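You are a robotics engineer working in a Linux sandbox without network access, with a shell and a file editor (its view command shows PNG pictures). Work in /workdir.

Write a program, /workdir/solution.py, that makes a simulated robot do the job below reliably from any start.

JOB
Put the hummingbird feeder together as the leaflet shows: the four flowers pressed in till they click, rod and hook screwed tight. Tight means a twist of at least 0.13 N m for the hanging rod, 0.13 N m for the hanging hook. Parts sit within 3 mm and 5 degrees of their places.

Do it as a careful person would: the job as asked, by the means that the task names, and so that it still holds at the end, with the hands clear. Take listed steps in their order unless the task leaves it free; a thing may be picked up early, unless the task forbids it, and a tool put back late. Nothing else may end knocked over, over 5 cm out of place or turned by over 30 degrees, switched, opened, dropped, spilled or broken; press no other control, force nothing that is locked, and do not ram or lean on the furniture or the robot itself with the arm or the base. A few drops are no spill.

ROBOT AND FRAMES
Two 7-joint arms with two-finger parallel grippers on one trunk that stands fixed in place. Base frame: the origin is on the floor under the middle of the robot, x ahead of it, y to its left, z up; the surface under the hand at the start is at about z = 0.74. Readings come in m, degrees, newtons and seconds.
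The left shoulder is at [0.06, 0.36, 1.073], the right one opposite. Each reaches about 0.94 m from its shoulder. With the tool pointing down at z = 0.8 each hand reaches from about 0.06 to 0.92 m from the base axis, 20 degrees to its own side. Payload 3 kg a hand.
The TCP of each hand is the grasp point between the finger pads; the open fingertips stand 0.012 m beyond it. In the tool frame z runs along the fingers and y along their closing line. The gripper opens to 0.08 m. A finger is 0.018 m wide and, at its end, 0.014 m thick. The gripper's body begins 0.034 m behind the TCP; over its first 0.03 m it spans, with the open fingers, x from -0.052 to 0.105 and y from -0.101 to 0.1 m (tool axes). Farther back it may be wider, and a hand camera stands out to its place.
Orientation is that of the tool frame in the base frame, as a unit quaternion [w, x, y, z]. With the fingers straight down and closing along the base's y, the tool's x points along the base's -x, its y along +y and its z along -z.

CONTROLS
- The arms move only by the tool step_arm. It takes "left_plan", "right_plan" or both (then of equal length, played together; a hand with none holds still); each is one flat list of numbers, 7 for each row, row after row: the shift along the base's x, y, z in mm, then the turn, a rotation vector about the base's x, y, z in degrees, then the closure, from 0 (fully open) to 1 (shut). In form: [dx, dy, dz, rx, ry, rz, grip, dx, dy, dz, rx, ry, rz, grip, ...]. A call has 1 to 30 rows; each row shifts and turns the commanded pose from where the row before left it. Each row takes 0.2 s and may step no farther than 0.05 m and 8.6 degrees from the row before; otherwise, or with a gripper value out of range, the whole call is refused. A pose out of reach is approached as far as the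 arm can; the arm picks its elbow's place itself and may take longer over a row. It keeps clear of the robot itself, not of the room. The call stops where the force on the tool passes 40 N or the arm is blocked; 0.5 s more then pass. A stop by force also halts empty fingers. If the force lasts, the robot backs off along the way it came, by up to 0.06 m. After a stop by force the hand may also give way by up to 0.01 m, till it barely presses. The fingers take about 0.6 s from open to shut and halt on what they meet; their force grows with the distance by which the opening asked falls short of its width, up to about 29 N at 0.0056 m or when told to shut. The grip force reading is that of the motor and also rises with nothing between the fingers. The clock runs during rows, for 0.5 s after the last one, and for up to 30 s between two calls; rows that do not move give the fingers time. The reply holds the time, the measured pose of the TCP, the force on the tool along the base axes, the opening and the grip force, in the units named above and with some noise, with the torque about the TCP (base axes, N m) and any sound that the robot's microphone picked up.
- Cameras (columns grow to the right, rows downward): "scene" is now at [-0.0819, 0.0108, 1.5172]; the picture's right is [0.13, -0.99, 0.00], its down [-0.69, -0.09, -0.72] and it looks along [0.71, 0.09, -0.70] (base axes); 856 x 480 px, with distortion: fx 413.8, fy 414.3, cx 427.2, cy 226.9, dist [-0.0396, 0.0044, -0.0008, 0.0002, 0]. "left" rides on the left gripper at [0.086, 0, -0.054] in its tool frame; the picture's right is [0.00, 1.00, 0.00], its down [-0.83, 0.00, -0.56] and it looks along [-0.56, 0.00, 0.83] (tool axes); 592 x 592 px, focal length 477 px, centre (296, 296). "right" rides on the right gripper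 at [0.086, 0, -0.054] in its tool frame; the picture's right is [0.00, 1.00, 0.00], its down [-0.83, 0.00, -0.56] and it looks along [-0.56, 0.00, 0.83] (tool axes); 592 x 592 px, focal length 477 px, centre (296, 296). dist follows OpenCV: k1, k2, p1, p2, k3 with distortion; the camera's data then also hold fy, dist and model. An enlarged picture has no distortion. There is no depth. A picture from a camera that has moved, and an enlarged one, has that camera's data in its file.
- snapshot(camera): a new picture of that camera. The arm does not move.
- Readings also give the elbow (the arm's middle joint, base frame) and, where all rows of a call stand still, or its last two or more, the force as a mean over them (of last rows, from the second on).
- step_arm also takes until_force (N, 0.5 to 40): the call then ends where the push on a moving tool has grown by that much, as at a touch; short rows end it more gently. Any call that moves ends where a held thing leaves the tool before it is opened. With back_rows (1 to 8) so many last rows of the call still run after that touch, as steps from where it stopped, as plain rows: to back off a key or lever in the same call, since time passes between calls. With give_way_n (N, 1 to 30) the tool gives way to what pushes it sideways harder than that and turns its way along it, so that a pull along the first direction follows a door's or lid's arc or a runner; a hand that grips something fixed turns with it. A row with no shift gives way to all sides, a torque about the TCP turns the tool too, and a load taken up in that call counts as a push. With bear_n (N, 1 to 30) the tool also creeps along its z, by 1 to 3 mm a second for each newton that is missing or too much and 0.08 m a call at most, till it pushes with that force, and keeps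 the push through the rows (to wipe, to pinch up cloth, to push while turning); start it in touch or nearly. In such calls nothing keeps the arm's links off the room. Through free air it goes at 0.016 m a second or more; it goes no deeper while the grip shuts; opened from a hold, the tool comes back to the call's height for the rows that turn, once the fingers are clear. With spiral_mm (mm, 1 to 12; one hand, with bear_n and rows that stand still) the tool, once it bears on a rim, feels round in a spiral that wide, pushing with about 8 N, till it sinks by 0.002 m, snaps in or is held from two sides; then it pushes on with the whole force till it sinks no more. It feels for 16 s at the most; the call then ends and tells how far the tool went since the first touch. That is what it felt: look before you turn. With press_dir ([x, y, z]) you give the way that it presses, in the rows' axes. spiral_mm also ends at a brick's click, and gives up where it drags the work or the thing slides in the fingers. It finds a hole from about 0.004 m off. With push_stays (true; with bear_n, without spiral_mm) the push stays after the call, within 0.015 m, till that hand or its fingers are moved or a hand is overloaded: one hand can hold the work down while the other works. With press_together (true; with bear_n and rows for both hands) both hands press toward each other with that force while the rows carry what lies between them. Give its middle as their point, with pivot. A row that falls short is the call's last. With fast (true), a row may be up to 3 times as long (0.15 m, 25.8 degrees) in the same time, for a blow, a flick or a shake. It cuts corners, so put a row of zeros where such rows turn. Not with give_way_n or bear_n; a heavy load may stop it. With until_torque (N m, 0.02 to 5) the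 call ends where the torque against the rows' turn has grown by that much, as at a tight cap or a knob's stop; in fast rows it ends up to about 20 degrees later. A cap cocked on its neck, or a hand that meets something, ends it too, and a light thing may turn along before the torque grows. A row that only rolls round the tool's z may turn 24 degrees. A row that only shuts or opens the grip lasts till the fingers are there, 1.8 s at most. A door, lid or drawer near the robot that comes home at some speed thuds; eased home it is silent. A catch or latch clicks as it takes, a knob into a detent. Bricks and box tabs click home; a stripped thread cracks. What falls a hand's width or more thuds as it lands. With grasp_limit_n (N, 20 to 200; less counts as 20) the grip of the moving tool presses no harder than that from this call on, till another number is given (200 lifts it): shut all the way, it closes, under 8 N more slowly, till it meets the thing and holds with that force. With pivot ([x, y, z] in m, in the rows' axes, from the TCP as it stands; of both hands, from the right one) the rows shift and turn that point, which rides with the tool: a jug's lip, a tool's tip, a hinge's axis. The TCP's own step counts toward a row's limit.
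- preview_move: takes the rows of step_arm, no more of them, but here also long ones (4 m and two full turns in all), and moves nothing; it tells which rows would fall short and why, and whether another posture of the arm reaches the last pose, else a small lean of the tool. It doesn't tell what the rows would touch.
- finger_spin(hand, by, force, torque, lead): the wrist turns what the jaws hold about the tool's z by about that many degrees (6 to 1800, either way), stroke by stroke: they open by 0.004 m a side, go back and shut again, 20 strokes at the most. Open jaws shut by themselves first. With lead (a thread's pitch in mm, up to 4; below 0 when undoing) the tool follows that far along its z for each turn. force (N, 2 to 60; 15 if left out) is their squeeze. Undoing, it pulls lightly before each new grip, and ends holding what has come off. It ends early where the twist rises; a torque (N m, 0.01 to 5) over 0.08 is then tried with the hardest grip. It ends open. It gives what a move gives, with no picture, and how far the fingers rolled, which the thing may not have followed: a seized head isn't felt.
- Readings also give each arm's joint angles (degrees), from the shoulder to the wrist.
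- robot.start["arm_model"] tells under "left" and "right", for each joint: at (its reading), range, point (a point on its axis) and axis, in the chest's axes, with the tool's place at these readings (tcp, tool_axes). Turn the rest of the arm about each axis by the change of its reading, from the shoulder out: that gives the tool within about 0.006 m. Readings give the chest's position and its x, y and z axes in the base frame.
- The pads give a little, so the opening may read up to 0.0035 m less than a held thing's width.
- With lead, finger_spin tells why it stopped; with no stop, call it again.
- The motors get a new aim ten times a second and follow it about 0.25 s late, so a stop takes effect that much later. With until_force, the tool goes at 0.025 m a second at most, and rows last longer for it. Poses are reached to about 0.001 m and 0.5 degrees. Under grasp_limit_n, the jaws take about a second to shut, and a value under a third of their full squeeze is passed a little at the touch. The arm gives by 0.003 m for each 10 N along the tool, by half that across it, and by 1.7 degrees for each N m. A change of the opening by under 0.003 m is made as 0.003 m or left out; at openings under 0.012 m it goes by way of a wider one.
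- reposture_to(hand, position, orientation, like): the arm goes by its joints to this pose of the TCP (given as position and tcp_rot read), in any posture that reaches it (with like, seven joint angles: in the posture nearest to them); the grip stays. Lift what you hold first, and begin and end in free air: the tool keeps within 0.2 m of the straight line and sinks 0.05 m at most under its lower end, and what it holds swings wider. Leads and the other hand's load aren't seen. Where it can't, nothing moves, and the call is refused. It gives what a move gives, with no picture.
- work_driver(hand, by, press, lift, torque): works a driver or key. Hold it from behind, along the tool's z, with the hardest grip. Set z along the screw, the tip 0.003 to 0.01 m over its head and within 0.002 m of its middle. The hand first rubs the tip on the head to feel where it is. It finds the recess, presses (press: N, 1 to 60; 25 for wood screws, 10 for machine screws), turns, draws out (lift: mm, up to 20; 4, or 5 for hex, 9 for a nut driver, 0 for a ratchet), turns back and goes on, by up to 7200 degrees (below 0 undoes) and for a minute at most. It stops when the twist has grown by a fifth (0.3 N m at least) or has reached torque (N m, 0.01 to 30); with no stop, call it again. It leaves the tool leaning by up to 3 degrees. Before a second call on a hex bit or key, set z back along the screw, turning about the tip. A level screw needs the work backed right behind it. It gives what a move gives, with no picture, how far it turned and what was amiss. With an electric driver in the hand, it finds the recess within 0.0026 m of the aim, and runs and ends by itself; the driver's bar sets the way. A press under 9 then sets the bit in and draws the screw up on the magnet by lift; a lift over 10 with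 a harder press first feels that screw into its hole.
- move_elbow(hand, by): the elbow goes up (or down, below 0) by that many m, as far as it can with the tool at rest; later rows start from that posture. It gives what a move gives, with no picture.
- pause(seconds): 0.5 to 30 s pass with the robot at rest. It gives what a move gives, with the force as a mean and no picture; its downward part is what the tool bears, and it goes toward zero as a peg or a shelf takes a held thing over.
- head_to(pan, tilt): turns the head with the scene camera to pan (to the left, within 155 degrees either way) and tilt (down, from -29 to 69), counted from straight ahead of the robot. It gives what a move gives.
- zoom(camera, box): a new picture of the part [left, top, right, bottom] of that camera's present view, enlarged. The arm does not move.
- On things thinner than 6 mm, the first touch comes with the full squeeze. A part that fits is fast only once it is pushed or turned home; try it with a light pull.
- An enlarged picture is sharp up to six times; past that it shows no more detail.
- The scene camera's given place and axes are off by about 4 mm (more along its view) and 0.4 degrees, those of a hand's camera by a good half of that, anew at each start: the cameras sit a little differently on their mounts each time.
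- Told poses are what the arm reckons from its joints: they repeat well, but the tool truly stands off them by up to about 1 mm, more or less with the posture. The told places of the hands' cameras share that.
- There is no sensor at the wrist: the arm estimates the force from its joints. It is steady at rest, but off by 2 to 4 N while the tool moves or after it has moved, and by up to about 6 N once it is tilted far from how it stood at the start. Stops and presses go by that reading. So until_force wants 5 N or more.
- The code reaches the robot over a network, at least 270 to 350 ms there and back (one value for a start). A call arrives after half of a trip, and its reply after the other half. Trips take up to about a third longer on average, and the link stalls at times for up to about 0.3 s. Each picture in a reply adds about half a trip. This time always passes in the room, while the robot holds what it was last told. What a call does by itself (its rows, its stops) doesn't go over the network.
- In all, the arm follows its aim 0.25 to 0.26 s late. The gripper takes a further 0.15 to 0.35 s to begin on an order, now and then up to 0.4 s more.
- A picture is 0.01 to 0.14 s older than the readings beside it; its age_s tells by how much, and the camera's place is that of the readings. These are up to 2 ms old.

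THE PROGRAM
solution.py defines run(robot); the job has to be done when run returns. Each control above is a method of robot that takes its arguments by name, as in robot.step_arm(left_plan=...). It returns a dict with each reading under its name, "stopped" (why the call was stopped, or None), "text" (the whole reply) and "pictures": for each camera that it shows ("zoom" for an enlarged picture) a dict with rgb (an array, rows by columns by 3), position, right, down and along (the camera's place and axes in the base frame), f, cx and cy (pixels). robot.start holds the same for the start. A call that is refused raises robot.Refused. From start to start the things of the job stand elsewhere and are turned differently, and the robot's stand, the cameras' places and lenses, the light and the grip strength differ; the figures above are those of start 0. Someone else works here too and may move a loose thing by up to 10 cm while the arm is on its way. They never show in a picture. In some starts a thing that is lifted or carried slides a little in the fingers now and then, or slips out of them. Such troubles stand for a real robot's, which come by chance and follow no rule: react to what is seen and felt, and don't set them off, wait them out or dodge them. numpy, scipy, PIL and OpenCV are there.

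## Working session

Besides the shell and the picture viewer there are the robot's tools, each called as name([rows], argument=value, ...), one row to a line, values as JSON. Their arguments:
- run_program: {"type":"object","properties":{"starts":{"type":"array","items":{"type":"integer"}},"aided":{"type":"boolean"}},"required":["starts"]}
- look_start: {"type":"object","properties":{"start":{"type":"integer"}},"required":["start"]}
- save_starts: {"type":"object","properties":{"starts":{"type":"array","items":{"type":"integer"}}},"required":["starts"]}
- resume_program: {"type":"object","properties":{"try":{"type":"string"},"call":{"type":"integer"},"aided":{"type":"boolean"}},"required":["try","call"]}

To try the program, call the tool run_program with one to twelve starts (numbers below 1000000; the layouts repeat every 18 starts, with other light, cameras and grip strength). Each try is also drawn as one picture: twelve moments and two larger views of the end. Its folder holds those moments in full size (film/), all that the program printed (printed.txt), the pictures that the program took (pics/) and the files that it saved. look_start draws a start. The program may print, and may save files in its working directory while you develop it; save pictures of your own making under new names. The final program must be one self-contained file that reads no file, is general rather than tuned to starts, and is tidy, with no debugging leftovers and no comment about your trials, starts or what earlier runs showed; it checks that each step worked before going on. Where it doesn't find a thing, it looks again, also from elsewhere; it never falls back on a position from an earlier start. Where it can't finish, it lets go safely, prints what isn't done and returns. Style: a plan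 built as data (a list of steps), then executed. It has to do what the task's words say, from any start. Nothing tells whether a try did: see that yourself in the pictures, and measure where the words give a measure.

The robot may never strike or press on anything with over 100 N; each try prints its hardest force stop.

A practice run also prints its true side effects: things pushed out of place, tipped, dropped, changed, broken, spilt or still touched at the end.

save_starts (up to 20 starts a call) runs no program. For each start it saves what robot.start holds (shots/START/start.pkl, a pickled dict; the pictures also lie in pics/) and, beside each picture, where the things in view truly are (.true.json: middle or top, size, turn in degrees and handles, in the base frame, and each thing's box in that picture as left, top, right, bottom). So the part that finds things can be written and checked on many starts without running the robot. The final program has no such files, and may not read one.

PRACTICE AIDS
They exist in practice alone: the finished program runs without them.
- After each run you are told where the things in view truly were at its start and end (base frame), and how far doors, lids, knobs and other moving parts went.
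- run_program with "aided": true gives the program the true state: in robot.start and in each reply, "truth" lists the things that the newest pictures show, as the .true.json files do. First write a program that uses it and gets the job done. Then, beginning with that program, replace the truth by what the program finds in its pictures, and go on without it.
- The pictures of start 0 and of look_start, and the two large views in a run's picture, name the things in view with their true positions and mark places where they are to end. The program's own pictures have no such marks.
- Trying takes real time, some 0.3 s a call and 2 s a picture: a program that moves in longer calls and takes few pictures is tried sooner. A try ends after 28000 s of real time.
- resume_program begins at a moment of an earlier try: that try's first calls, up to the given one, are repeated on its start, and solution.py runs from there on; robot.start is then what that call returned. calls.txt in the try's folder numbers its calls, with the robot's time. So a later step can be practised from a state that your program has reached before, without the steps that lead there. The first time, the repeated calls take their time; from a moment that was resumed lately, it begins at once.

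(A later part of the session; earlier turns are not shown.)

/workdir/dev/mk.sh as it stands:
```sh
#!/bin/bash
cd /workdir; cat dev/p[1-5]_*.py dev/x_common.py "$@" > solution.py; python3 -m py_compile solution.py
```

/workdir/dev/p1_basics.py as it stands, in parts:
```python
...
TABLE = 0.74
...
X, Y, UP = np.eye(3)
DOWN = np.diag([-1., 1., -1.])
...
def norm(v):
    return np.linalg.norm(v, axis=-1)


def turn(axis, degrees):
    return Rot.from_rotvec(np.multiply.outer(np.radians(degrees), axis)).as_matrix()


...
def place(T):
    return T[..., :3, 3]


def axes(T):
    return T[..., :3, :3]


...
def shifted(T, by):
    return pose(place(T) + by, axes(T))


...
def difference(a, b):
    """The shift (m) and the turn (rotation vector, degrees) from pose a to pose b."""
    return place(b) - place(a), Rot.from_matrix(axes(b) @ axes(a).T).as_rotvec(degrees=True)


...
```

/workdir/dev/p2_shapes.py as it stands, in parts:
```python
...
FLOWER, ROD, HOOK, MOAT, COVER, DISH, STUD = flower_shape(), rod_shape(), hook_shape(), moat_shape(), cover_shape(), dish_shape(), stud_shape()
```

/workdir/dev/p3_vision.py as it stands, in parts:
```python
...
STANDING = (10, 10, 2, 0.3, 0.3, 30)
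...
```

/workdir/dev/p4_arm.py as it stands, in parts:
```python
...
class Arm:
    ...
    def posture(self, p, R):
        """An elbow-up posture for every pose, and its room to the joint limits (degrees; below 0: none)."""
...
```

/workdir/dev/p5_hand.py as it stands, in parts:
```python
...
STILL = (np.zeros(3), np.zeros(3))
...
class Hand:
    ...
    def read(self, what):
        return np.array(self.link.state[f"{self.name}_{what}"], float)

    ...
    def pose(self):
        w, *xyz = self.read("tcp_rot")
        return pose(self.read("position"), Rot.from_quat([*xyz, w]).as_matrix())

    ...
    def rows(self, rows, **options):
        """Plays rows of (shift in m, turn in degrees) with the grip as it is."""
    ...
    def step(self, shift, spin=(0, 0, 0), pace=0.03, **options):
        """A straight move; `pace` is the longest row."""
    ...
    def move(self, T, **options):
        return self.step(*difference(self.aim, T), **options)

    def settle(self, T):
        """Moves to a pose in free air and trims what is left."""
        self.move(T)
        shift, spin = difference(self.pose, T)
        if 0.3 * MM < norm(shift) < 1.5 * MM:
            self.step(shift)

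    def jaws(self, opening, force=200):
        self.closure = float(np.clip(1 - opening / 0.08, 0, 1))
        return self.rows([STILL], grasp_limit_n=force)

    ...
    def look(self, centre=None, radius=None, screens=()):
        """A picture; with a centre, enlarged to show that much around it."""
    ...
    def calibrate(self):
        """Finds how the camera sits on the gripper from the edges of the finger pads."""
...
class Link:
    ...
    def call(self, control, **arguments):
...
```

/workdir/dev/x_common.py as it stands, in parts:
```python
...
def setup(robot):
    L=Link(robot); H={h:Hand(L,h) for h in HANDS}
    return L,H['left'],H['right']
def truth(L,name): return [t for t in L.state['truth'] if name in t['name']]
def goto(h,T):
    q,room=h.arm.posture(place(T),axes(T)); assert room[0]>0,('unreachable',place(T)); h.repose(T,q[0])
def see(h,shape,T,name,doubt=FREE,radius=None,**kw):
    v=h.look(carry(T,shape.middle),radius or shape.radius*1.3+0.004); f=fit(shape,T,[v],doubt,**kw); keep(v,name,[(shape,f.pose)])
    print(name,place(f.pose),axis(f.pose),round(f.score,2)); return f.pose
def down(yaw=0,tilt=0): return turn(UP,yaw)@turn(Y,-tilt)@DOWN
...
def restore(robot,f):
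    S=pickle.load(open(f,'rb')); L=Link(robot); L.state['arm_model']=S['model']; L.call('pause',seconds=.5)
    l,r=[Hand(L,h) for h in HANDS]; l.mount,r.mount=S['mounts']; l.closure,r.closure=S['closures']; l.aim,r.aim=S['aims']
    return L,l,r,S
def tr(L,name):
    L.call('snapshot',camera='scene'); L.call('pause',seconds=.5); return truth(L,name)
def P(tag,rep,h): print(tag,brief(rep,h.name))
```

resume_program(try="017_start1", call=304, aided=true)

```text
start 1: the program ran to its end; ended at 1203 s after 332 calls; force stops 0; side effects: hf cover is still touched; picture: runs/020_start1/film.png
truly, at the start (base frame, m): nectar dish middle [0.787, 0.116, 0.772], turned -88.0 degrees; feeder cover middle [0.655, 0.334, 0.752], turned -101.0 degrees; ant moat middle [0.767, -0.073, 0.76], turned -90.0 degrees; feeder flower middle [0.678, 0.029, 0.753], turned 14.0 degrees; feeder flower middle [0.638, -0.12, 0.751], turned 171.0 degrees; feeder flower middle [0.827, -0.26, 0.751], turned 171.0 degrees; feeder flower middle [0.641, -0.163, 0.751], turned -82.0 degrees; hanging rod middle [0.767, -0.135, 0.812], turned -90.0 degrees; hanging hook middle [0.671, -0.219, 0.778], turned -43.0 degrees; feeder parts board middle [0.735, -0.135, 0.753], turned -90.0 degrees
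truly, at the end (base frame, m): nectar dish middle [0.596, 0.125, 0.772], turned -94.0 degrees; feeder cover middle [0.596, 0.125, 0.78], turned -110.0 degrees; ant moat middle [0.596, 0.126, 0.898], turned 140.0 degrees; feeder flower middle [0.678, 0.029, 0.753], turned 14.0 degrees; feeder flower middle [0.638, -0.12, 0.751], turned 171.0 degrees; feeder flower middle [0.578, 0.076, 0.781], turned 169.0 degrees; feeder flower middle [0.64, -0.163, 0.751], turned -83.0 degrees; hanging rod middle [0.596, 0.125, 0.857], turned -166.0 degrees; hanging hook middle [0.596, 0.126, 0.941], turned -111.0 degrees; feeder parts board middle [0.735, -0.136, 0.753], turned -90.0 degrees
5.0), ('dish', [0.591, 0.122, 0.772], 24.0)], 271.0)
4 -0.09 [1.1 0.3 6.1] 0.0037 60.6 ([('hook', [0.591, 0.121, 0.944], 160.0), ('dish', [0.591, 0.121, 0.772], 23.0)], 137.0)
5 -0.02 [1.2 0.5 5.6] 0.004 18.6 ([('hook', [0.591, 0.121, 0.944], 25.0), ('dish', [0.591, 0.121, 0.772], 23.0)], 2.0)
6 0.09 [0.8 1.9 5. ] 0.0034 -22.8 ([('hook', [0.591, 0.121, 0.944], -110.0), ('dish', [0.591, 0.121, 0.772], 23.0)], 227.0)
7 -0.07 [1.6 0.5 7.2] 0.0037 103.8 ([('hook', [0.591, 0.121, 0.943], 115.0), ('dish', [0.591, 0.121, 0.772], 23.0)], 92.0)
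8 -0.03 [-0.9  1.   7.1] 0.0034 62.6 ([('hook', [0.592, 0.122, 0.943], -20.0), ('dish', [0.592, 0.122, 0.772], 22.0)], 318.0)
9 0.1 [-0.9 -1.4  8.3] 0.0034 19.9 ([('hook', [0.592, 0.123, 0.942], -155.0), ('dish', [0.592, 0.123, 0.772], 22.0)], 183.0)
10 -0.09 [ 0.2 -0.9  5.9] 0.004 -22.6 ([('hook', [0.592, 0.123, 0.942], 71.0), ('dish', [0.592, 0.123, 0.772], 22.0)], 49.0)
11 -0.01 [ 0.2 -1.   6.1] 0.0043 103.9 ([('hook', [0.592, 0.123, 0.942], -64.0), ('dish', [0.592, 0.123, 0.772], 21.0)], 275.0)
12 0.01 [-2.7  0.   6.1] 0.0037 61.9 ([('hook', [0.592, 0.124, 0.941], 161.0), ('dish', [0.591, 0.124, 0.772], 21.0)], 140.0)
13 0.02 [1.2 2.9 5.3] 0.0037 19.9 ([('hook', [0.593, 0.126, 0.941], 25.0), ('dish', [0.593, 0.126, 0.772], 17.0)], 8.0)
14 0.11 [ 1.3 -0.4  7. ] 0.0037 -22.2 ([('hook', [0.595, 0.125, 0.941], -109.0), ('dish', [0.594, 0.124, 0.772], -94.0)], 345.0)
az 116.0 [{'name': 'ant moat', 'centre': [0.594, 0.125, 0.898], 'size': [0.05, 0.05, 0.025], 'yaw': 141.0, 'tilt': 0, 'foot_top_z': [0.886, 0.911]}]
touch clock: 1011.4 | position: [0.572, 0.1715, 0.7962] | force: [-1.1, -1.7, -0.1] | wrist_torque: [-0.02, 0.0, 0.25] | opening: 0.0 | finger_force: 31.5
bear clock: 1013.4 | position: [0.5712, 0.1705, 0.7919] | force: [-5.9, -1.8, 24.8] | wrist_torque: [-0.02, 0.23, -0.01] | opening: 0.0 | finger_force: 31.9
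SAVED K clock 1013.4
0 0.1 0.13 -0.11 twist 0.24 0.004 [] 54.0 288.0
1 -0.01 0.01 0.02 twist -0.01 0.0034 [] 56.0 287.0
2 0.02 0.02 -0.03 twist 0.05 0.0037 [] 56.0 287.0
3 -0.07 0.0 -0.12 twist 0.12 0.0034 [] 56.0 287.0
4 -0.09 -0.07 0.15 twist -0.22 0.0037 [] 56.0 287.0
5 0.12 0.12 0.01 twist 0.11 0.0034 [] 55.0 288.0
6 0.03 0.02 -0.13 twist 0.15 0.0034 [] 55.0 288.0
7 0.11 0.1 0.03 twist 0.07 0.0034 [] 55.0 288.0
8 0.11 0.11 0.1 twist 0.01 0.0037 [] 55.0 288.0
9 -0.02 -0.01 0.22 twist -0.23 0.0034 [] 55.0 288.0
10 0.16 0.15 0.0 twist 0.15 0.0037 [] 55.0 288.0
11 0.11 0.12 0.08 twist 0.04 0.0034 [] 55.0 288.0
```

```bash
cd /workdir; cut -c1-250 runs/020_start1/printed.txt | head -44
```

```text
grip clock: 700.0 | position: [0.7673, -0.0744, 0.7657] | force: [1.6, 1.4, 3.6] | wrist_torque: [-0.18, 0.1, 0.1] | opening: 0.0493 | finger_force: 43.0
lift clock: 702.5 | position: [0.7668, -0.0744, 0.7949] | force: [0.5, 0.4, 0.6] | wrist_torque: [-0.18, 0.22, -0.05] | opening: 0.0493 | finger_force: 42.7
lift clock: 705.3 | position: [0.7671, -0.0747, 0.9849] | force: [1.6, 0.2, 0.8] | wrist_torque: [-0.12, 0.02, 0.02] | opening: 0.0484 | finger_force: 39.1
held [ 0.7675 -0.0713  0.9672] [-0.0024 -0.0078  1.    ] 0.76
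[-0.0013  0.      0.0177] [-0.0033 -0.0001  0.0177]
moat (0, 0) [ 0.0002 -0.0019 -0.0118] [[0.592, 0.12, 0.922], [0.592, 0.121, 0.857]]
down clock: 718.0 | position: [0.5916, 0.1194, 0.9033] | force: [1.5, 1.4, 0.1] | wrist_torque: [-0.15, 0.22, 0.05] | opening: 0.048 | finger_force: 38.0 | stopped in row 11 (right hand): the force on the tool changed by as much as was asked; the com
foot [ 0.     -0.001  -0.0354]
([('moat', [0.592, 0.12, 0.898], -102.0), (' rod', [0.592, 0.121, 0.856], -48.0)], 306.0)
moat [0.5922 0.122  0.8859] [0.0024 0.0039 1.    ] 0.69
[ 0.6705 -0.2196  0.748 ] 0.870377325093089 {'name': 'hanging hook', 'centre': [0.671, -0.219, 0.778], 'size': [0.035, 0.022, 0.06], 'yaw': -44.0, 'tilt': 0, 'foot_top_z': [0.748, 0.808]}
grip clock: 744.0 | position: [0.6693, -0.2203, 0.8024] | force: [0.7, -0.4, 0.9] | wrist_torque: [-0.07, 0.04, 0.11] | opening: 0.0037 | finger_force: 43.2
lift clock: 746.9 | position: [0.669, -0.2209, 1.0221] | force: [1.5, 0.2, 1.1] | wrist_torque: [-0.16, 0.27, -0.13] | opening: 0.0037 | finger_force: 42.8
held [ 0.6697 -0.2196  0.9676] [-0.0097 -0.0094  0.9999] 0.87
[0.0001 0.     0.0544] [-0.0006 -0.0011  0.0545]
hook (0, 0) [-0.0007  0.0004 -0.0045] [[0.592, 0.121, 0.947], [0.592, 0.122, 0.856]]
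turn clock: 766.5 | position: [0.5919, 0.1206, 0.97] | force: [2.2, -0.3, 5.5] | wrist_torque: [-0.12, 0.17, 0.07] | opening: 0.0037 | finger_force: 42.6
([('hook', [0.592, 0.121, 0.946], 115.0), (' rod', [0.592, 0.121, 0.856], -48.0)], 163.0)
0 0.07 [0.  0.  5.9] 0.004 57.8 ([('hook', [0.591, 0.121, 0.946], -20.0), ('dish', [0.591, 0.121, 0.772], 24.0)], 316.0)
1 -0.14 [1.5 1.5 7.1] 0.004 15.9 ([('hook', [0.591, 0.121, 0.945], -155.0), ('dish', [0.591, 0.121, 0.772], 24.0)], 181.0)
2 -0.01 [2.1 0.4 6.4] 0.004 -25.7 ([('hook', [0.591, 0.121, 0.945], 70.0), ('dish', [0.591, 0.122, 0.772], 24.0)], 46.0)
3 0.0 [-0.5  0.7  5.3] 0.0034 101.4 ([('hook', [0.591, 0.122, 0.945], -65.0), ('dish', [0.591, 0.122, 0.772], 24.0)], 271.0)
4 -0.09 [1.1 0.3 6.1] 0.0037 60.6 ([('hook', [0.591, 0.121, 0.944], 160.0), ('dish', [0.591, 0.121, 0.772], 23.0)], 137.0)
5 -0.02 [1.2 0.5 5.6] 0.004 18.6 ([('hook', [0.591, 0.121, 0.944], 25.0), ('dish', [0.591, 0.121, 0.772], 23.0)], 2.0)
6 0.09 [0.8 1.9 5. ] 0.0034 -22.8 ([('hook', [0.591, 0.121, 0.944], -110.0), ('dish', [0.591, 0.121, 0.772], 23.0)], 227.0)
7 -0.07 [1.6 0.5 7.2] 0.0037 103.8 ([('hook', [0.591, 0.121, 0.943], 115.0), ('dish', [0.591, 0.121, 0.772], 23.0)], 92.0)
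8 -0.03 [-0.9  1.   7.1] 0.0034 62.6 ([('hook', [0.592, 0.122, 0.943], -20.0), ('dish', [0.592, 0.122, 0.772], 22.0)], 318.0)
9 0.1 [-0.9 -1.4  8.3] 0.0034 19.9 ([('hook', [0.592, 0.123, 0.942], -155.0), ('dish', [0.592, 0.123, 0.772], 22.0)], 183.0)
10 -0.09 [ 0.2 -0.9  5.9] 0.004 -22.6 ([('hook', [0.592, 0.123, 0.942], 71.0), ('dish', [0.592, 0.123, 0.772], 22.0)], 49.0)
11 -0.01 [ 0.2 -1.   6.1] 0.0043 103.9 ([('hook', [0.592, 0.123, 0.942], -64.0), ('dish', [0.592, 0.123, 0.772], 21.0)], 275.0)
12 0.01 [-2.7  0.   6.1] 0.0037 61.9 ([('hook', [0.592, 0.124, 0.941], 161.0), ('dish', [0.591, 0.124, 0.772], 21.0)], 140.0)
13 0.02 [1.2 2.9 5.3] 0.0037 19.9 ([('hook', [0.593, 0.126, 0.941], 25.0), ('dish', [0.593, 0.126, 0.772], 17.0)], 8.0)
14 0.11 [ 1.3 -0.4  7. ] 0.0037 -22.2 ([('hook', [0.595, 0.125, 0.941], -109.0), ('dish', [0.594, 0.124, 0.772], -94.0)], 345.0)
az 116.0 [{'name': 'ant moat', 'centre': [0.594, 0.125, 0.898], 'size': [0.05, 0.05, 0.025], 'yaw': 141.0, 'tilt': 0, 'foot_top_z': [0.886, 0.911]}]
touch clock: 1011.4 | position: [0.572, 0.1715, 0.7962] | force: [-1.1, -1.7, -0.1] | wrist_torque: [-0.02, 0.0, 0.25] | opening: 0.0 | finger_force: 31.5
bear clock: 1013.4 | position: [0.5712, 0.1705, 0.7919] | force: [-5.9, -1.8, 24.8] | wrist_torque: [-0.02, 0.23, -0.01] | opening: 0.0 | finger_force: 31.9
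SAVED K clock 1013.4
0 0.1 0.13 -0.11 twist 0.24 0.004 [] 54.0 288.0
1 -0.01 0.01 0.02 twist -0.01 0.0034 [] 56.0 287.0
2 0.02 0.02 -0.03 twist 0.05 0.0037 [] 56.0 287.0
3 -0.07 0.0 -0.12 twist 0.12 0.0034 [] 56.0 287.0
4 -0.09 -0.07 0.15 twist -0.22 0.0037 [] 56.0 287.0
5 0.12 0.12 0.01 twist 0.11 0.0034 [] 55.0 288.0
6 0.03 0.02 -0.13 twist 0.15 0.0034 [] 55.0 288.0
```

```bash
cd /workdir; cat > dev/x12.py <<'E'
def shot(h,name):
    v=h.look(); pickle.dump(dict(rgb=v.rgb,f=v.f,cx=v.centre[0]+.5,cy=v.centre[1]+.5,tool=h.pose,mount=h.mount,opening=h.opening,hand=h.name,truth=h.link.state['truth']),open(f'{name}.pkl','wb'))
def run(robot):
    L,l,r=setup(robot)
    print(l.calibrate(),r.calibrate())
    for h in (l,r): shot(h,'pads_'+h.name)
    r.move(pose([.45,-.42,1.0],DOWN))
    t=truth(L,'cover')[0] if truth(L,'cover') else tr(L,'cover')[0]
    l.jaws(.06)
    for _ in range(4):
        C=pose(t['centre'][:2]+[TABLE],turn(UP,t['yaw']))
        l.move(pose(place(C)+[0,0,.12],DOWN)); C=see(l,COVER,C,'cover',STANDING)
        t=tr(L,'cover')[0]
        if norm(place(C)[:2]-t['centre'][:2])>.003: continue
        G=pose(place(C)+[0,0,.0265],DOWN); l.move(shifted(G,UP*.02)); l.move(G,until_force=8)
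        l.jaws(0); l.step(UP*.085)
        if l.opening>.01: break
        l.jaws(.06); t=tr(L,'cover')[0]
    W=np.array([.57,.16,TABLE]); l.move(pose(W+[0,0,.11],DOWN)); l.move(pose(W+[0,0,.033],DOWN)); l.step(-UP*.012,until_force=6); l.jaws(.08); l.step(UP*.05)
    for h,yaws in ((l,(-150,-60,30,100)),(r,(-60,30,120,200))):
        for yaw in yaws:
            for z in (.06,.13):
                T=pose(W+[0,0,z],down(yaw))
                if z==.06 and yaw==yaws[0]: goto(h,shifted(T,UP*.08))
                h.move(T); shot(h,f'cal_{h.name}_{yaw}_{z}')
        h.step(UP*.08); goto(h,pose([.45,.45 if h is l else -.42,1.0],DOWN))
    # how close may the hands work
    for az,tilt in ((128,42),(100,42),(160,42),(128,35)):
        s,co=np.sin(np.radians(tilt)),np.cos(np.radians(tilt)); o=turn(UP,az)@X; z=-s*o-co*UP; x=co*o-s*UP; R=np.c_[x,np.cross(z,x),z]
        T=pose([*(W+o*.048)[:2],.792],R); print('helper',az,tilt,l.arm.posture(place(T),R))
        goto(l,shifted(T,o*.05+UP*.1)); l.move(T)
        for zz in (.889,.965):
            goto(r,pose([*W[:2],zz+.05],down(az))); r.move(pose([*W[:2],zz],down(az))); print(zz,'at',place(r.pose),r.read('joint angles'))
            for sg in (1,-1):
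                rep=L.call('preview_move',right_plan=[0,0,0,0,0,sg*8.,0]*14); print(sg,[x[:330] for x in rep['text'].split('\n') if not x.startswith(('left_','right_','chest','head','clock'))],[k for k in rep if k not in robot.start])
        r.step(UP*.06); r.move(pose([.5,-.1,1.02],down(az))); l.step(o*.05+UP*.1)
E
dev/mk.sh dev/x12.py
```

```text
(no output)
```

run_program(starts=[1,2,3,4], aided=true)

```text
start 1: the program crashed; ended at 123 s after 71 calls; force stops 0; side effects: none; picture: runs/021_start1/film.png
truly, at the start (base frame, m): nectar dish middle [0.787, 0.116, 0.772], turned -88.0 degrees; feeder cover middle [0.655, 0.334, 0.752], turned -101.0 degrees; ant moat middle [0.767, -0.073, 0.76], turned -90.0 degrees; feeder flower middle [0.678, 0.029, 0.753], turned 14.0 degrees; feeder flower middle [0.638, -0.12, 0.751], turned 171.0 degrees; feeder flower middle [0.827, -0.26, 0.751], turned 171.0 degrees; feeder flower middle [0.641, -0.163, 0.751], turned -82.0 degrees; hanging rod middle [0.767, -0.135, 0.812], turned -90.0 degrees; hanging hook middle [0.671, -0.219, 0.778], turned -43.0 degrees; feeder parts board middle [0.735, -0.135, 0.753], turned -90.0 degrees
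truly, at the end (base frame, m): nectar dish middle [0.787, 0.116, 0.772], turned -88.0 degrees; feeder cover middle [0.57, 0.16, 0.752], turned -103.0 degrees; ant moat middle [0.767, -0.073, 0.76], turned -90.0 degrees; feeder flower middle [0.678, 0.029, 0.753], turned 14.0 degrees; feeder flower middle [0.638, -0.12, 0.751], turned 171.0 degrees; feeder flower middle [0.827, -0.26, 0.751], turned 171.0 degrees; feeder flower middle [0.641, -0.163, 0.751], turned -82.0 degrees; hanging rod middle [0.767, -0.135, 0.812], turned -90.0 degrees; hanging hook middle [0.671, -0.219, 0.778], turned -43.0 degrees; feeder parts board middle [0.735, -0.135, 0.753], turned -90.0 degrees
1.0 0.9735449735449735
cover [0.6556 0.334  0.7401] [-0.0003  0.0013  1.    ] 0.97
cover [0.6543 0.3358 0.7402] [-0.0002  0.0011  1.    ] 0.96
helper 128 42 (array([[  10.9365,   24.3106,    6.0681,  134.5591,  123.1124,   25.1679, -155.3099]]), array([39.4409]))
Traceback (most recent call last):
  File "solution.py", line 577, in call
    reply = getattr(self.robot, control)(**arguments)
Refused: it found no way there; nothing moved

The above exception was the direct cause of the following exception:

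Traceback (most recent call last):
  File "solution.py", line 650, in run
    goto(r,pose([*W[:2],zz+.05],down(az))); r.move(pose([*W[:2],zz],down(az))); print(zz,'at',place(r.pose),r.read('joint angles'))
    ~~~~^^^^^^^^^^^^^^^^^^^^^^^^^^^^^^^^^^
  File "solution.py", line 603, in goto
    q,room=h.arm.posture(place(T),axes(T)); assert room[0]>0,('unreachable',place(T)); h.repose(T,q[0])
                                                                                       ~~~~~~~~^^^^^^^^
  File "solution.py", line 537, in repose
    reply = self.link.call("reposture_to", hand=self.name, position=place(T).tolist(),
  File "solution.py", line 579, in call
    raise Trouble(f"{control} was refused: {refusal}") from refusal
<run_path>.Trouble: reposture_to was refused: it found no way there; nothing moved

start 2: the program crashed; ended at 105 s after 60 calls; force stops 0; side effects: none; picture: runs/021_start2/film.png
truly, at the start (base frame, m): nectar dish middle [0.807, 0.232, 0.772], turned 80.0 degrees; feeder cover middle [0.793, 0.449, 0.752], turned 78.0 degrees; ant moat middle [0.872, 0.087, 0.752], turned 145.0 degrees; feeder flower middle [0.801, -0.114, 0.751], turned 43.0 degrees; feeder flower middle [0.64, 0.077, 0.751], turned -128.0 degrees; feeder flower middle [0.638, -0.008, 0.751], turned -108.0 degrees; feeder flower middle [0.67, -0.069, 0.76], turned 83.0 degrees; hanging rod middle [0.767, 0.015, 0.812], turned -90.0 degrees; hanging hook middle [0.732, 0.025, 0.756], turned 149.0 degrees; feeder parts board middle [0.735, 0.015, 0.753], turned -90.0 degrees
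truly, at the end (base frame, m): nectar dish middle [0.807, 0.232, 0.772], turned 80.0 degrees; feeder cover middle [0.569, 0.159, 0.752], turned 78.0 degrees; ant moat middle [0.872, 0.087, 0.752], turned 145.0 degrees; feeder flower middle [0.801, -0.114, 0.751], turned 43.0 degrees; feeder flower middle [0.64, 0.077, 0.751], turned -128.0 degrees; feeder flower middle [0.638, -0.008, 0.751], turned -108.0 degrees; feeder flower middle [0.67, -0.069, 0.76], turned 83.0 degrees; hanging rod middle [0.767, 0.015, 0.812], turned -90.0 degrees; hanging hook middle [0.732, 0.025, 0.756], turned 149.0 degrees; feeder parts board middle [0.735, 0.015, 0.753], turned -90.0 degrees
1.0 0.93544711060822
cover [0.7936 0.4489 0.7407] [-0.0035  0.0011  1.    ] 0.94
helper 128 42 (array([[  10.9569,   24.3151,    6.0499,  134.5646,  123.1245,   25.1813, -155.3173]]), array([39.4354]))
Traceback (most recent call last):
  File "solution.py", line 577, in call
    reply = getattr(self.robot, control)(**arguments)
Refused: it found no way there; nothing moved

The above exception was the direct cause of the following exception:

Traceback (most recent call last):
  File "solution.py", line 650, in run
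    goto(r,pose([*W[:2],zz+.05],down(az))); r.move(pose([*W[:2],zz],down(az))); print(zz,'at',place(r.pose),r.read('joint angles'))
    ~~~~^^^^^^^^^^^^^^^^^^^^^^^^^^^^^^^^^^
  File "solution.py", line 603, in goto
    q,room=h.arm.posture(place(T),axes(T)); assert room[0]>0,('unreachable',place(T)); h.repose(T,q[0])
                                                                                       ~~~~~~~~^^^^^^^^
  File "solution.py", line 537, in repose
    reply = self.link.call("reposture_to", hand=self.name, position=place(T).tolist(),
  File "solution.py", line 579, in call
    raise Trouble(f"{control} was refused: {refusal}") from refusal
<run_path>.Trouble: reposture_to was refused: it found no way there; nothing moved

start 3: the program crashed; ended at 108 s after 60 calls; force stops 0; side effects: none; picture: runs/021_start3/film.png
truly, at the start (base frame, m): nectar dish middle [0.739, 0.157, 0.772], turned 0.0 degrees; feeder cover middle [0.762, 0.367, 0.752], turned 84.0 degrees; ant moat middle [0.766, -0.029, 0.76], turned -91.0 degrees; feeder flower middle [0.723, -0.085, 0.759], turned 91.0 degrees; feeder flower middle [0.636, 0.002, 0.751], turned -67.0 degrees; feeder flower middle [0.778, 0.083, 0.751], turned -108.0 degrees; feeder flower middle [0.635, -0.177, 0.751], turned -99.0 degrees; hanging rod middle [0.766, -0.091, 0.812], turned -91.0 degrees; hanging hook middle [0.763, -0.183, 0.756], turned -94.0 degrees; feeder parts board middle [0.734, -0.091, 0.753], turned -91.0 degrees
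truly, at the end (base frame, m): nectar dish middle [0.739, 0.157, 0.772], turned 0.0 degrees; feeder cover middle [0.57, 0.16, 0.752], turned 84.0 degrees; ant moat middle [0.766, -0.029, 0.76], turned -91.0 degrees; feeder flower middle [0.723, -0.085, 0.759], turned 91.0 degrees; feeder flower middle [0.636, 0.002, 0.751], turned -67.0 degrees; feeder flower middle [0.778, 0.083, 0.751], turned -108.0 degrees; feeder flower middle [0.635, -0.177, 0.751], turned -99.0 degrees; hanging rod middle [0.766, -0.091, 0.812], turned -91.0 degrees; hanging hook middle [0.763, -0.183, 0.756], turned -94.0 degrees; feeder parts board middle [0.734, -0.091, 0.753], turned -91.0 degrees
1.0 1.0
cover [0.7625 0.3661 0.7401] [-0.0011  0.0026  1.    ] 0.95
helper 128 42 (array([[  10.9734,   24.3558,    6.0699,  134.5037,  123.1395,   25.1497, -155.3042]]), array([39.4963]))
Traceback (most recent call last):
  File "solution.py", line 577, in call
    reply = getattr(self.robot, control)(**arguments)
Refused: it found no way there; nothing moved

The above exception was the direct cause of the following exception:

Traceback (most recent call last):
  File "solution.py", line 650, in run
    goto(r,pose([*W[:2],zz+.05],down(az))); r.move(pose([*W[:2],zz],down(az))); print(zz,'at',place(r.pose),r.read('joint angles'))
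    ~~~~^^^^^^^^^^^^^^^^^^^^^^^^^^^^^^^^^^
  File "solution.py", line 603, in goto
    q,room=h.arm.posture(place(T),axes(T)); assert room[0]>0,('unreachable',place(T)); h.repose(T,q[0])
                                                                                       ~~~~~~~~^^^^^^^^
  File "solution.py", line 537, in repose
    reply = self.link.call("reposture_to", hand=self.name, position=place(T).tolist(),
  File "solution.py", line 579, in call
    raise Trouble(f"{control} was refused: {refusal}") from refusal
<run_path>.Trouble: reposture_to was refused: it found no way there; nothing moved

start 4: the program crashed; ended at 101 s after 60 calls; force stops 0; side effects: none; picture: runs/021_start4/film.png
truly, at the start (base frame, m): nectar dish middle [0.76, 0.075, 0.772], turned 5.0 degrees; feeder cover middle [0.664, 0.35, 0.752], turned -50.0 degrees; ant moat middle [0.858, -0.061, 0.752], turned -67.0 degrees; feeder flower middle [0.642, -0.017, 0.751], turned 129.0 degrees; feeder flower middle [0.727, -0.061, 0.759], turned -154.0 degrees; feeder flower middle [0.637, -0.108, 0.751], turned 112.0 degrees; feeder flower middle [0.672, -0.186, 0.759], turned -118.0 degrees; hanging rod middle [0.767, -0.135, 0.812], turned -90.0 degrees; hanging hook middle [0.776, -0.23, 0.759], turned -78.0 degrees; feeder parts board middle [0.735, -0.135, 0.753], turned -90.0 degrees
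truly, at the end (base frame, m): nectar dish middle [0.76, 0.075, 0.772], turned 5.0 degrees; feeder cover middle [0.569, 0.16, 0.752], turned -50.0 degrees; ant moat middle [0.858, -0.061, 0.752], turned -67.0 degrees; feeder flower middle [0.642, -0.017, 0.751], turned 129.0 degrees; feeder flower middle [0.727, -0.061, 0.759], turned -154.0 degrees; feeder flower middle [0.637, -0.108, 0.751], turned 112.0 degrees; feeder flower middle [0.672, -0.186, 0.759], turned -118.0 degrees; hanging rod middle [0.767, -0.135, 0.812], turned -90.0 degrees; hanging hook middle [0.776, -0.23, 0.759], turned -78.0 degrees; feeder parts board middle [0.735, -0.135, 0.753], turned -90.0 degrees
1.0 0.9805455499018231
cover [0.6649 0.35   0.7405] [-0.0017  0.0014  1.    ] 0.95
helper 128 42 (array([[  10.9628,   24.3633,    6.0628,  134.5118,  123.1343,   25.1462, -155.3106]]), array([39.4882]))
Traceback (most recent call last):
  File "solution.py", line 577, in call
    reply = getattr(self.robot, control)(**arguments)
Refused: it found no way there; nothing moved

The above exception was the direct cause of the following exception:

Traceback (most recent call last):
  File "solution.py", line 650, in run
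    goto(r,pose([*W[:2],zz+.05],down(az))); r.move(pose([*W[:2],zz],down(az))); print(zz,'at',place(r.pose),r.read('joint angles'))
    ~~~~^^^^^^^^^^^^^^^^^^^^^^^^^^^^^^^^^^
  File "solution.py", line 603, in goto
    q,room=h.arm.posture(place(T),axes(T)); assert room[0]>0,('unreachable',place(T)); h.repose(T,q[0])
                                                                                       ~~~~~~~~^^^^^^^^
  File "solution.py", line 537, in repose
    reply = self.link.call("reposture_to", hand=self.name, position=place(T).tolist(),
  File "solution.py", line 579, in call
    raise Trouble(f"{control} was refused: {refusal}") from refusal
<run_path>.Trouble: reposture_to was refused: it found no way there; nothing moved
```

```bash
cd /workdir; cut -c1-520 runs/021_start1/printed.txt | head -44
```

```text
1.0 0.9735449735449735
cover [0.6556 0.334  0.7401] [-0.0003  0.0013  1.    ] 0.97
cover [0.6543 0.3358 0.7402] [-0.0002  0.0011  1.    ] 0.96
helper 128 42 (array([[  10.9365,   24.3106,    6.0681,  134.5591,  123.1124,   25.1679, -155.3099]]), array([39.4409]))
Traceback (most recent call last):
  File "solution.py", line 577, in call
    reply = getattr(self.robot, control)(**arguments)
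Refused: it found no way there; nothing moved

The above exception was the direct cause of the following exception:

Traceback (most recent call last):
  File "solution.py", line 650, in run
    goto(r,pose([*W[:2],zz+.05],down(az))); r.move(pose([*W[:2],zz],down(az))); print(zz,'at',place(r.pose),r.read('joint angles'))
    ~~~~^^^^^^^^^^^^^^^^^^^^^^^^^^^^^^^^^^
  File "solution.py", line 603, in goto
    q,room=h.arm.posture(place(T),axes(T)); assert room[0]>0,('unreachable',place(T)); h.repose(T,q[0])
                                                                                       ~~~~~~~~^^^^^^^^
  File "solution.py", line 537, in repose
    reply = self.link.call("reposture_to", hand=self.name, position=place(T).tolist(),
  File "solution.py", line 579, in call
    raise Trouble(f"{control} was refused: {refusal}") from refusal
<run_path>.Trouble: reposture_to was refused: it found no way there; nothing moved
```

```bash
cd /workdir; cat > dev/x13.py <<'E'
def yaws(L): 
    t=tr(L,'rod')+truth(L,'dish'); return [a['centre'] for a in t], (t[0]['yaw']-t[1]['yaw'])%360 if len(t)>1 else None
def extra(rep): return [x[:300] for x in rep['text'].split('\n') if not x.startswith(('left_','right_','chest','head','clock'))]
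def run(robot):
    L,l,r,S=restore(robot,'/workdir/runs/013_start1/F.pkl'); r.aim=r.pose; l.aim=l.pose
    def back(y0):
        r.aim=r.pose; r.jaws(.05); r.step(UP*.003)
        yaw=np.degrees(np.arctan2(*(axes(r.pose)@-X)[1::-1])); r.step(0*X,UP*((y0-yaw+90)%360-90))
        c=np.array(tr(L,'rod')[0]['centre'][:2]); r.settle(pose([*c,.792+.0965],down(y0))); return c
    def series(n,deg,**kw):
        v=[]
        for i in range(n):
            rep=r.rows([(0*X,-UP*deg/2)]*2,**kw); v.append(r.read('wrist_torque')[2])
            if extra(rep): print(extra(rep))
        return np.round(np.mean(v[3:]),3),np.round(np.std(v[3:]),2),np.array(v),r.read('force')
    back(150); print('air',series(18,4))
    for B in (8,18,30):
        back(150); r.jaws(0); r.rows([STILL]*4,bear_n=B,push_stays=True)
        print(B,series(18,4,bear_n=B,push_stays=True),yaws(L))
    c=back(150)
    for az,tilt in ((128,42),):
        cy=truth(L,'cover')[0]['yaw']; sp=(cy+45-83)%90+83; print('spot',sp)
        s,co=np.sin(np.radians(tilt)),np.cos(np.radians(tilt)); o=turn(UP,az)@X; z=-s*o-co*UP; x=co*o-s*UP; R=np.c_[x,np.cross(z,x),z]
        T=pose([*(c+(turn(UP,sp)@X)[:2]*.048),.799],R)
        l.jaws(0); goto(l,shifted(T,o*.1+UP*.1)); print(extra(l.move(shifted(T,UP*.01)))); l.step(-UP*.03,until_force=5)
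        P('bear',l.rows([STILL]*4,bear_n=25,push_stays=True,press_dir=[0,0,-1]),l)
        for lim in (20,200):
            back(150); r.jaws(0,lim); print('helper',lim,series(16,3),yaws(L))
        r.jaws(.05)
        for zz in (.889,.965):
            print(extra(r.move(pose([*c,zz],down(az)))))
            for sg in (1,-1):
                rep=L.call('preview_move',right_plan=[0,0,0,0,0,sg*8.,0]*14); print(zz,sg,extra(rep),[k for k in rep if k not in robot.start])
        for sg in (1,-1):
            r.move(pose([*c,.965],down(az)))
            rep=r.rows([(0*X,sg*UP*8)]*14+[STILL]*2); print(sg,extra(rep),rep['stopped'],[k for k in rep if k not in robot.start],r.read('joint angles'),difference(r.pose,pose([*c,.965],down(az))))
E
dev/mk.sh dev/x13.py
```

```text
(no output)
```

resume_program(try="013_start1", call=265, aided=true)

```text
start 1: the program ran to its end; ended at 884 s after 183 calls; force stops 0; side effects: none; picture: runs/022_start1/film.png
truly, at the start (base frame, m): nectar dish middle [0.787, 0.116, 0.772], turned -88.0 degrees; feeder cover middle [0.655, 0.334, 0.752], turned -101.0 degrees; ant moat middle [0.767, -0.073, 0.76], turned -90.0 degrees; feeder flower middle [0.678, 0.029, 0.753], turned 14.0 degrees; feeder flower middle [0.638, -0.12, 0.751], turned 171.0 degrees; feeder flower middle [0.827, -0.26, 0.751], turned 171.0 degrees; feeder flower middle [0.641, -0.163, 0.751], turned -82.0 degrees; hanging rod middle [0.767, -0.135, 0.812], turned -90.0 degrees; hanging hook middle [0.671, -0.219, 0.778], turned -43.0 degrees; feeder parts board middle [0.735, -0.135, 0.753], turned -90.0 degrees
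truly, at the end (base frame, m): nectar dish middle [0.592, 0.121, 0.772], turned 132.0 degrees; feeder cover middle [0.592, 0.121, 0.78], turned 117.0 degrees; ant moat middle [0.767, -0.073, 0.76], turned -90.0 degrees; feeder flower middle [0.678, 0.029, 0.753], turned 14.0 degrees; feeder flower middle [0.638, -0.12, 0.751], turned 171.0 degrees; feeder flower middle [0.569, 0.168, 0.781], turned 36.0 degrees; feeder flower middle [0.641, -0.163, 0.751], turned -82.0 degrees; hanging rod middle [0.592, 0.121, 0.856], turned 53.0 degrees; hanging hook middle [0.671, -0.219, 0.778], turned -43.0 degrees; feeder parts board middle [0.735, -0.135, 0.753], turned -90.0 degrees
0.  ,  0.11,  0.1 ,  0.04,  0.16,  0.13,  0.1 , -0.02, -0.02,  0.31,  0.11,  0.22,  0.29,  0.02]), array([ 0.7, -0.2,  2.1])) ([[0.593, 0.122, 0.857], [0.593, 0.121, 0.773]], 280.0)
["right joints allow a turn about the tool's z of: [40.0, -10.0]", 'stops so far: 1']
0.889 1 ['right hand would fall short: row 3, 4, 5, 6, 7, 8, 9, 10, 11, 12, 13, 14 (row 3: the arm would meet the other arm; short by 0.0 m and 8.0 degrees; no clear posture reaches the last pose from here; it does with the tool turned by [29.0, 8.0, 0.0] degrees about the base axes)'] ['right hand would fall short']
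0.889 -1 ['right hand would fall short: row 7, 8, 9, 10, 11, 12, 13, 14 (row 7: the arm would meet the other arm; short by 0.0 m and 8.0 degrees; no clear posture reaches the last pose from here; it does with the tool turned by [29.0, 8.0, 0.0] degrees about the base axes)'] ['right hand would fall short']
["right joints allow a turn about the tool's z of: [30.0, -20.0]", 'stops so far: 1']
0.965 1 ['right hand would fall short: row 4, 5, 6, 7, 8, 9, 10, 11, 12, 13, 14 (row 4: the arm would meet the other arm; short by 0.0 m and 7.0 degrees; no clear posture reaches the last pose from here; it does with the tool turned by [29.0, 8.0, 0.0] degrees about the base axes)'] ['right hand would fall short']
0.965 -1 ['right hand would fall short: row 6, 7, 8, 9, 10, 11, 12, 13, 14 (row 6: the arm would meet the other arm; short by 0.0 m and 8.0 degrees; no clear posture reaches the last pose from here)'] ['right hand would fall short']
1 ['right hand out of reach, approached as far as the arm can: row 4 (row 4: the arm would meet the other arm; short by 0.0 m and 7.0 degrees)', "right joints allow a turn about the tool's z of: [60.0, 0.0]", 'stops so far: 1'] None ['right hand out of reach, approached as far as the arm can', "right joints allow a turn about the tool's z of", 'stops so far'] [  26.5   38.3   20.9   81.   -14.4   63.6 -103.5] (array([-0.0002,  0.0007,  0.0004]), array([  0.2608,  -0.2557, -25.1778]))
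-1 ['right hand out of reach, approached as far as the arm can: row 6 (row 6: the arm would meet the other arm; short by 0.0 m and 8.0 degrees)', "right joints allow a turn about the tool's z of: [0.0, -60.0]", 'stops so far: 1'] None ['right hand out of reach, approached as far as the arm can', "right joints allow a turn about the tool's z of", 'stops so far'] [ 34.1  36.9  10.9  81.3  -7.7  62.3 -44. ] (array([-0.0001, -0.0008,  0.0003]), array([-0.0026,  0.2609, 37.6758]))
```

```bash
cd /workdir; cut -c1-620 runs/022_start1/printed.txt | head -24
```

```text
["right joints allow a turn about the tool's z of: [240.0, -120.0]"]
["right joints allow a turn about the tool's z of: [240.0, -130.0]"]
["right joints allow a turn about the tool's z of: [230.0, -130.0]"]
["right joints allow a turn about the tool's z of: [230.0, -140.0]"]
["right joints allow a turn about the tool's z of: [230.0, -140.0]"]
["right joints allow a turn about the tool's z of: [220.0, -140.0]"]
["right joints allow a turn about the tool's z of: [220.0, -150.0]"]
["right joints allow a turn about the tool's z of: [210.0, -150.0]"]
["right joints allow a turn about the tool's z of: [210.0, -160.0]"]
["right joints allow a turn about the tool's z of: [210.0, -160.0]"]
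["right joints allow a turn about the tool's z of: [200.0, -160.0]"]
["right joints allow a turn about the tool's z of: [200.0, -170.0]"]
["right joints allow a turn about the tool's z of: [190.0, -170.0]"]
["right joints allow a turn about the tool's z of: [190.0, -180.0]"]
["right joints allow a turn about the tool's z of: [190.0, -180.0]"]
["right joints allow a turn about the tool's z of: [180.0, -180.0]"]
["right joints allow a turn about the tool's z of: [180.0, -190.0]"]
["right joints allow a turn about the tool's z of: [170.0, -190.0]"]
air (np.float64(0.064), np.float64(0.06), array([-0.01,  0.11,  0.01,  0.07,  0.13, -0.01,  0.06,  0.02,  0.2 , -0.05,  0.05,  0.13,  0.06,  0.06,  0.05,  0.15,  0.03,  0.01]), array([ 0.9, -1. , 11.5]))
["right joints allow a turn about the tool's z of: [240.0, -130.0]"]
["right joints allow a turn about the tool's z of: [240.0, -130.0]"]
["right joints allow a turn about the tool's z of: [230.0, -130.0]"]
["right joints allow a turn about the tool's z of: [230.0, -140.0]"]
["right joints allow a turn about the tool's z of: [220.0, -140.0]"]
```

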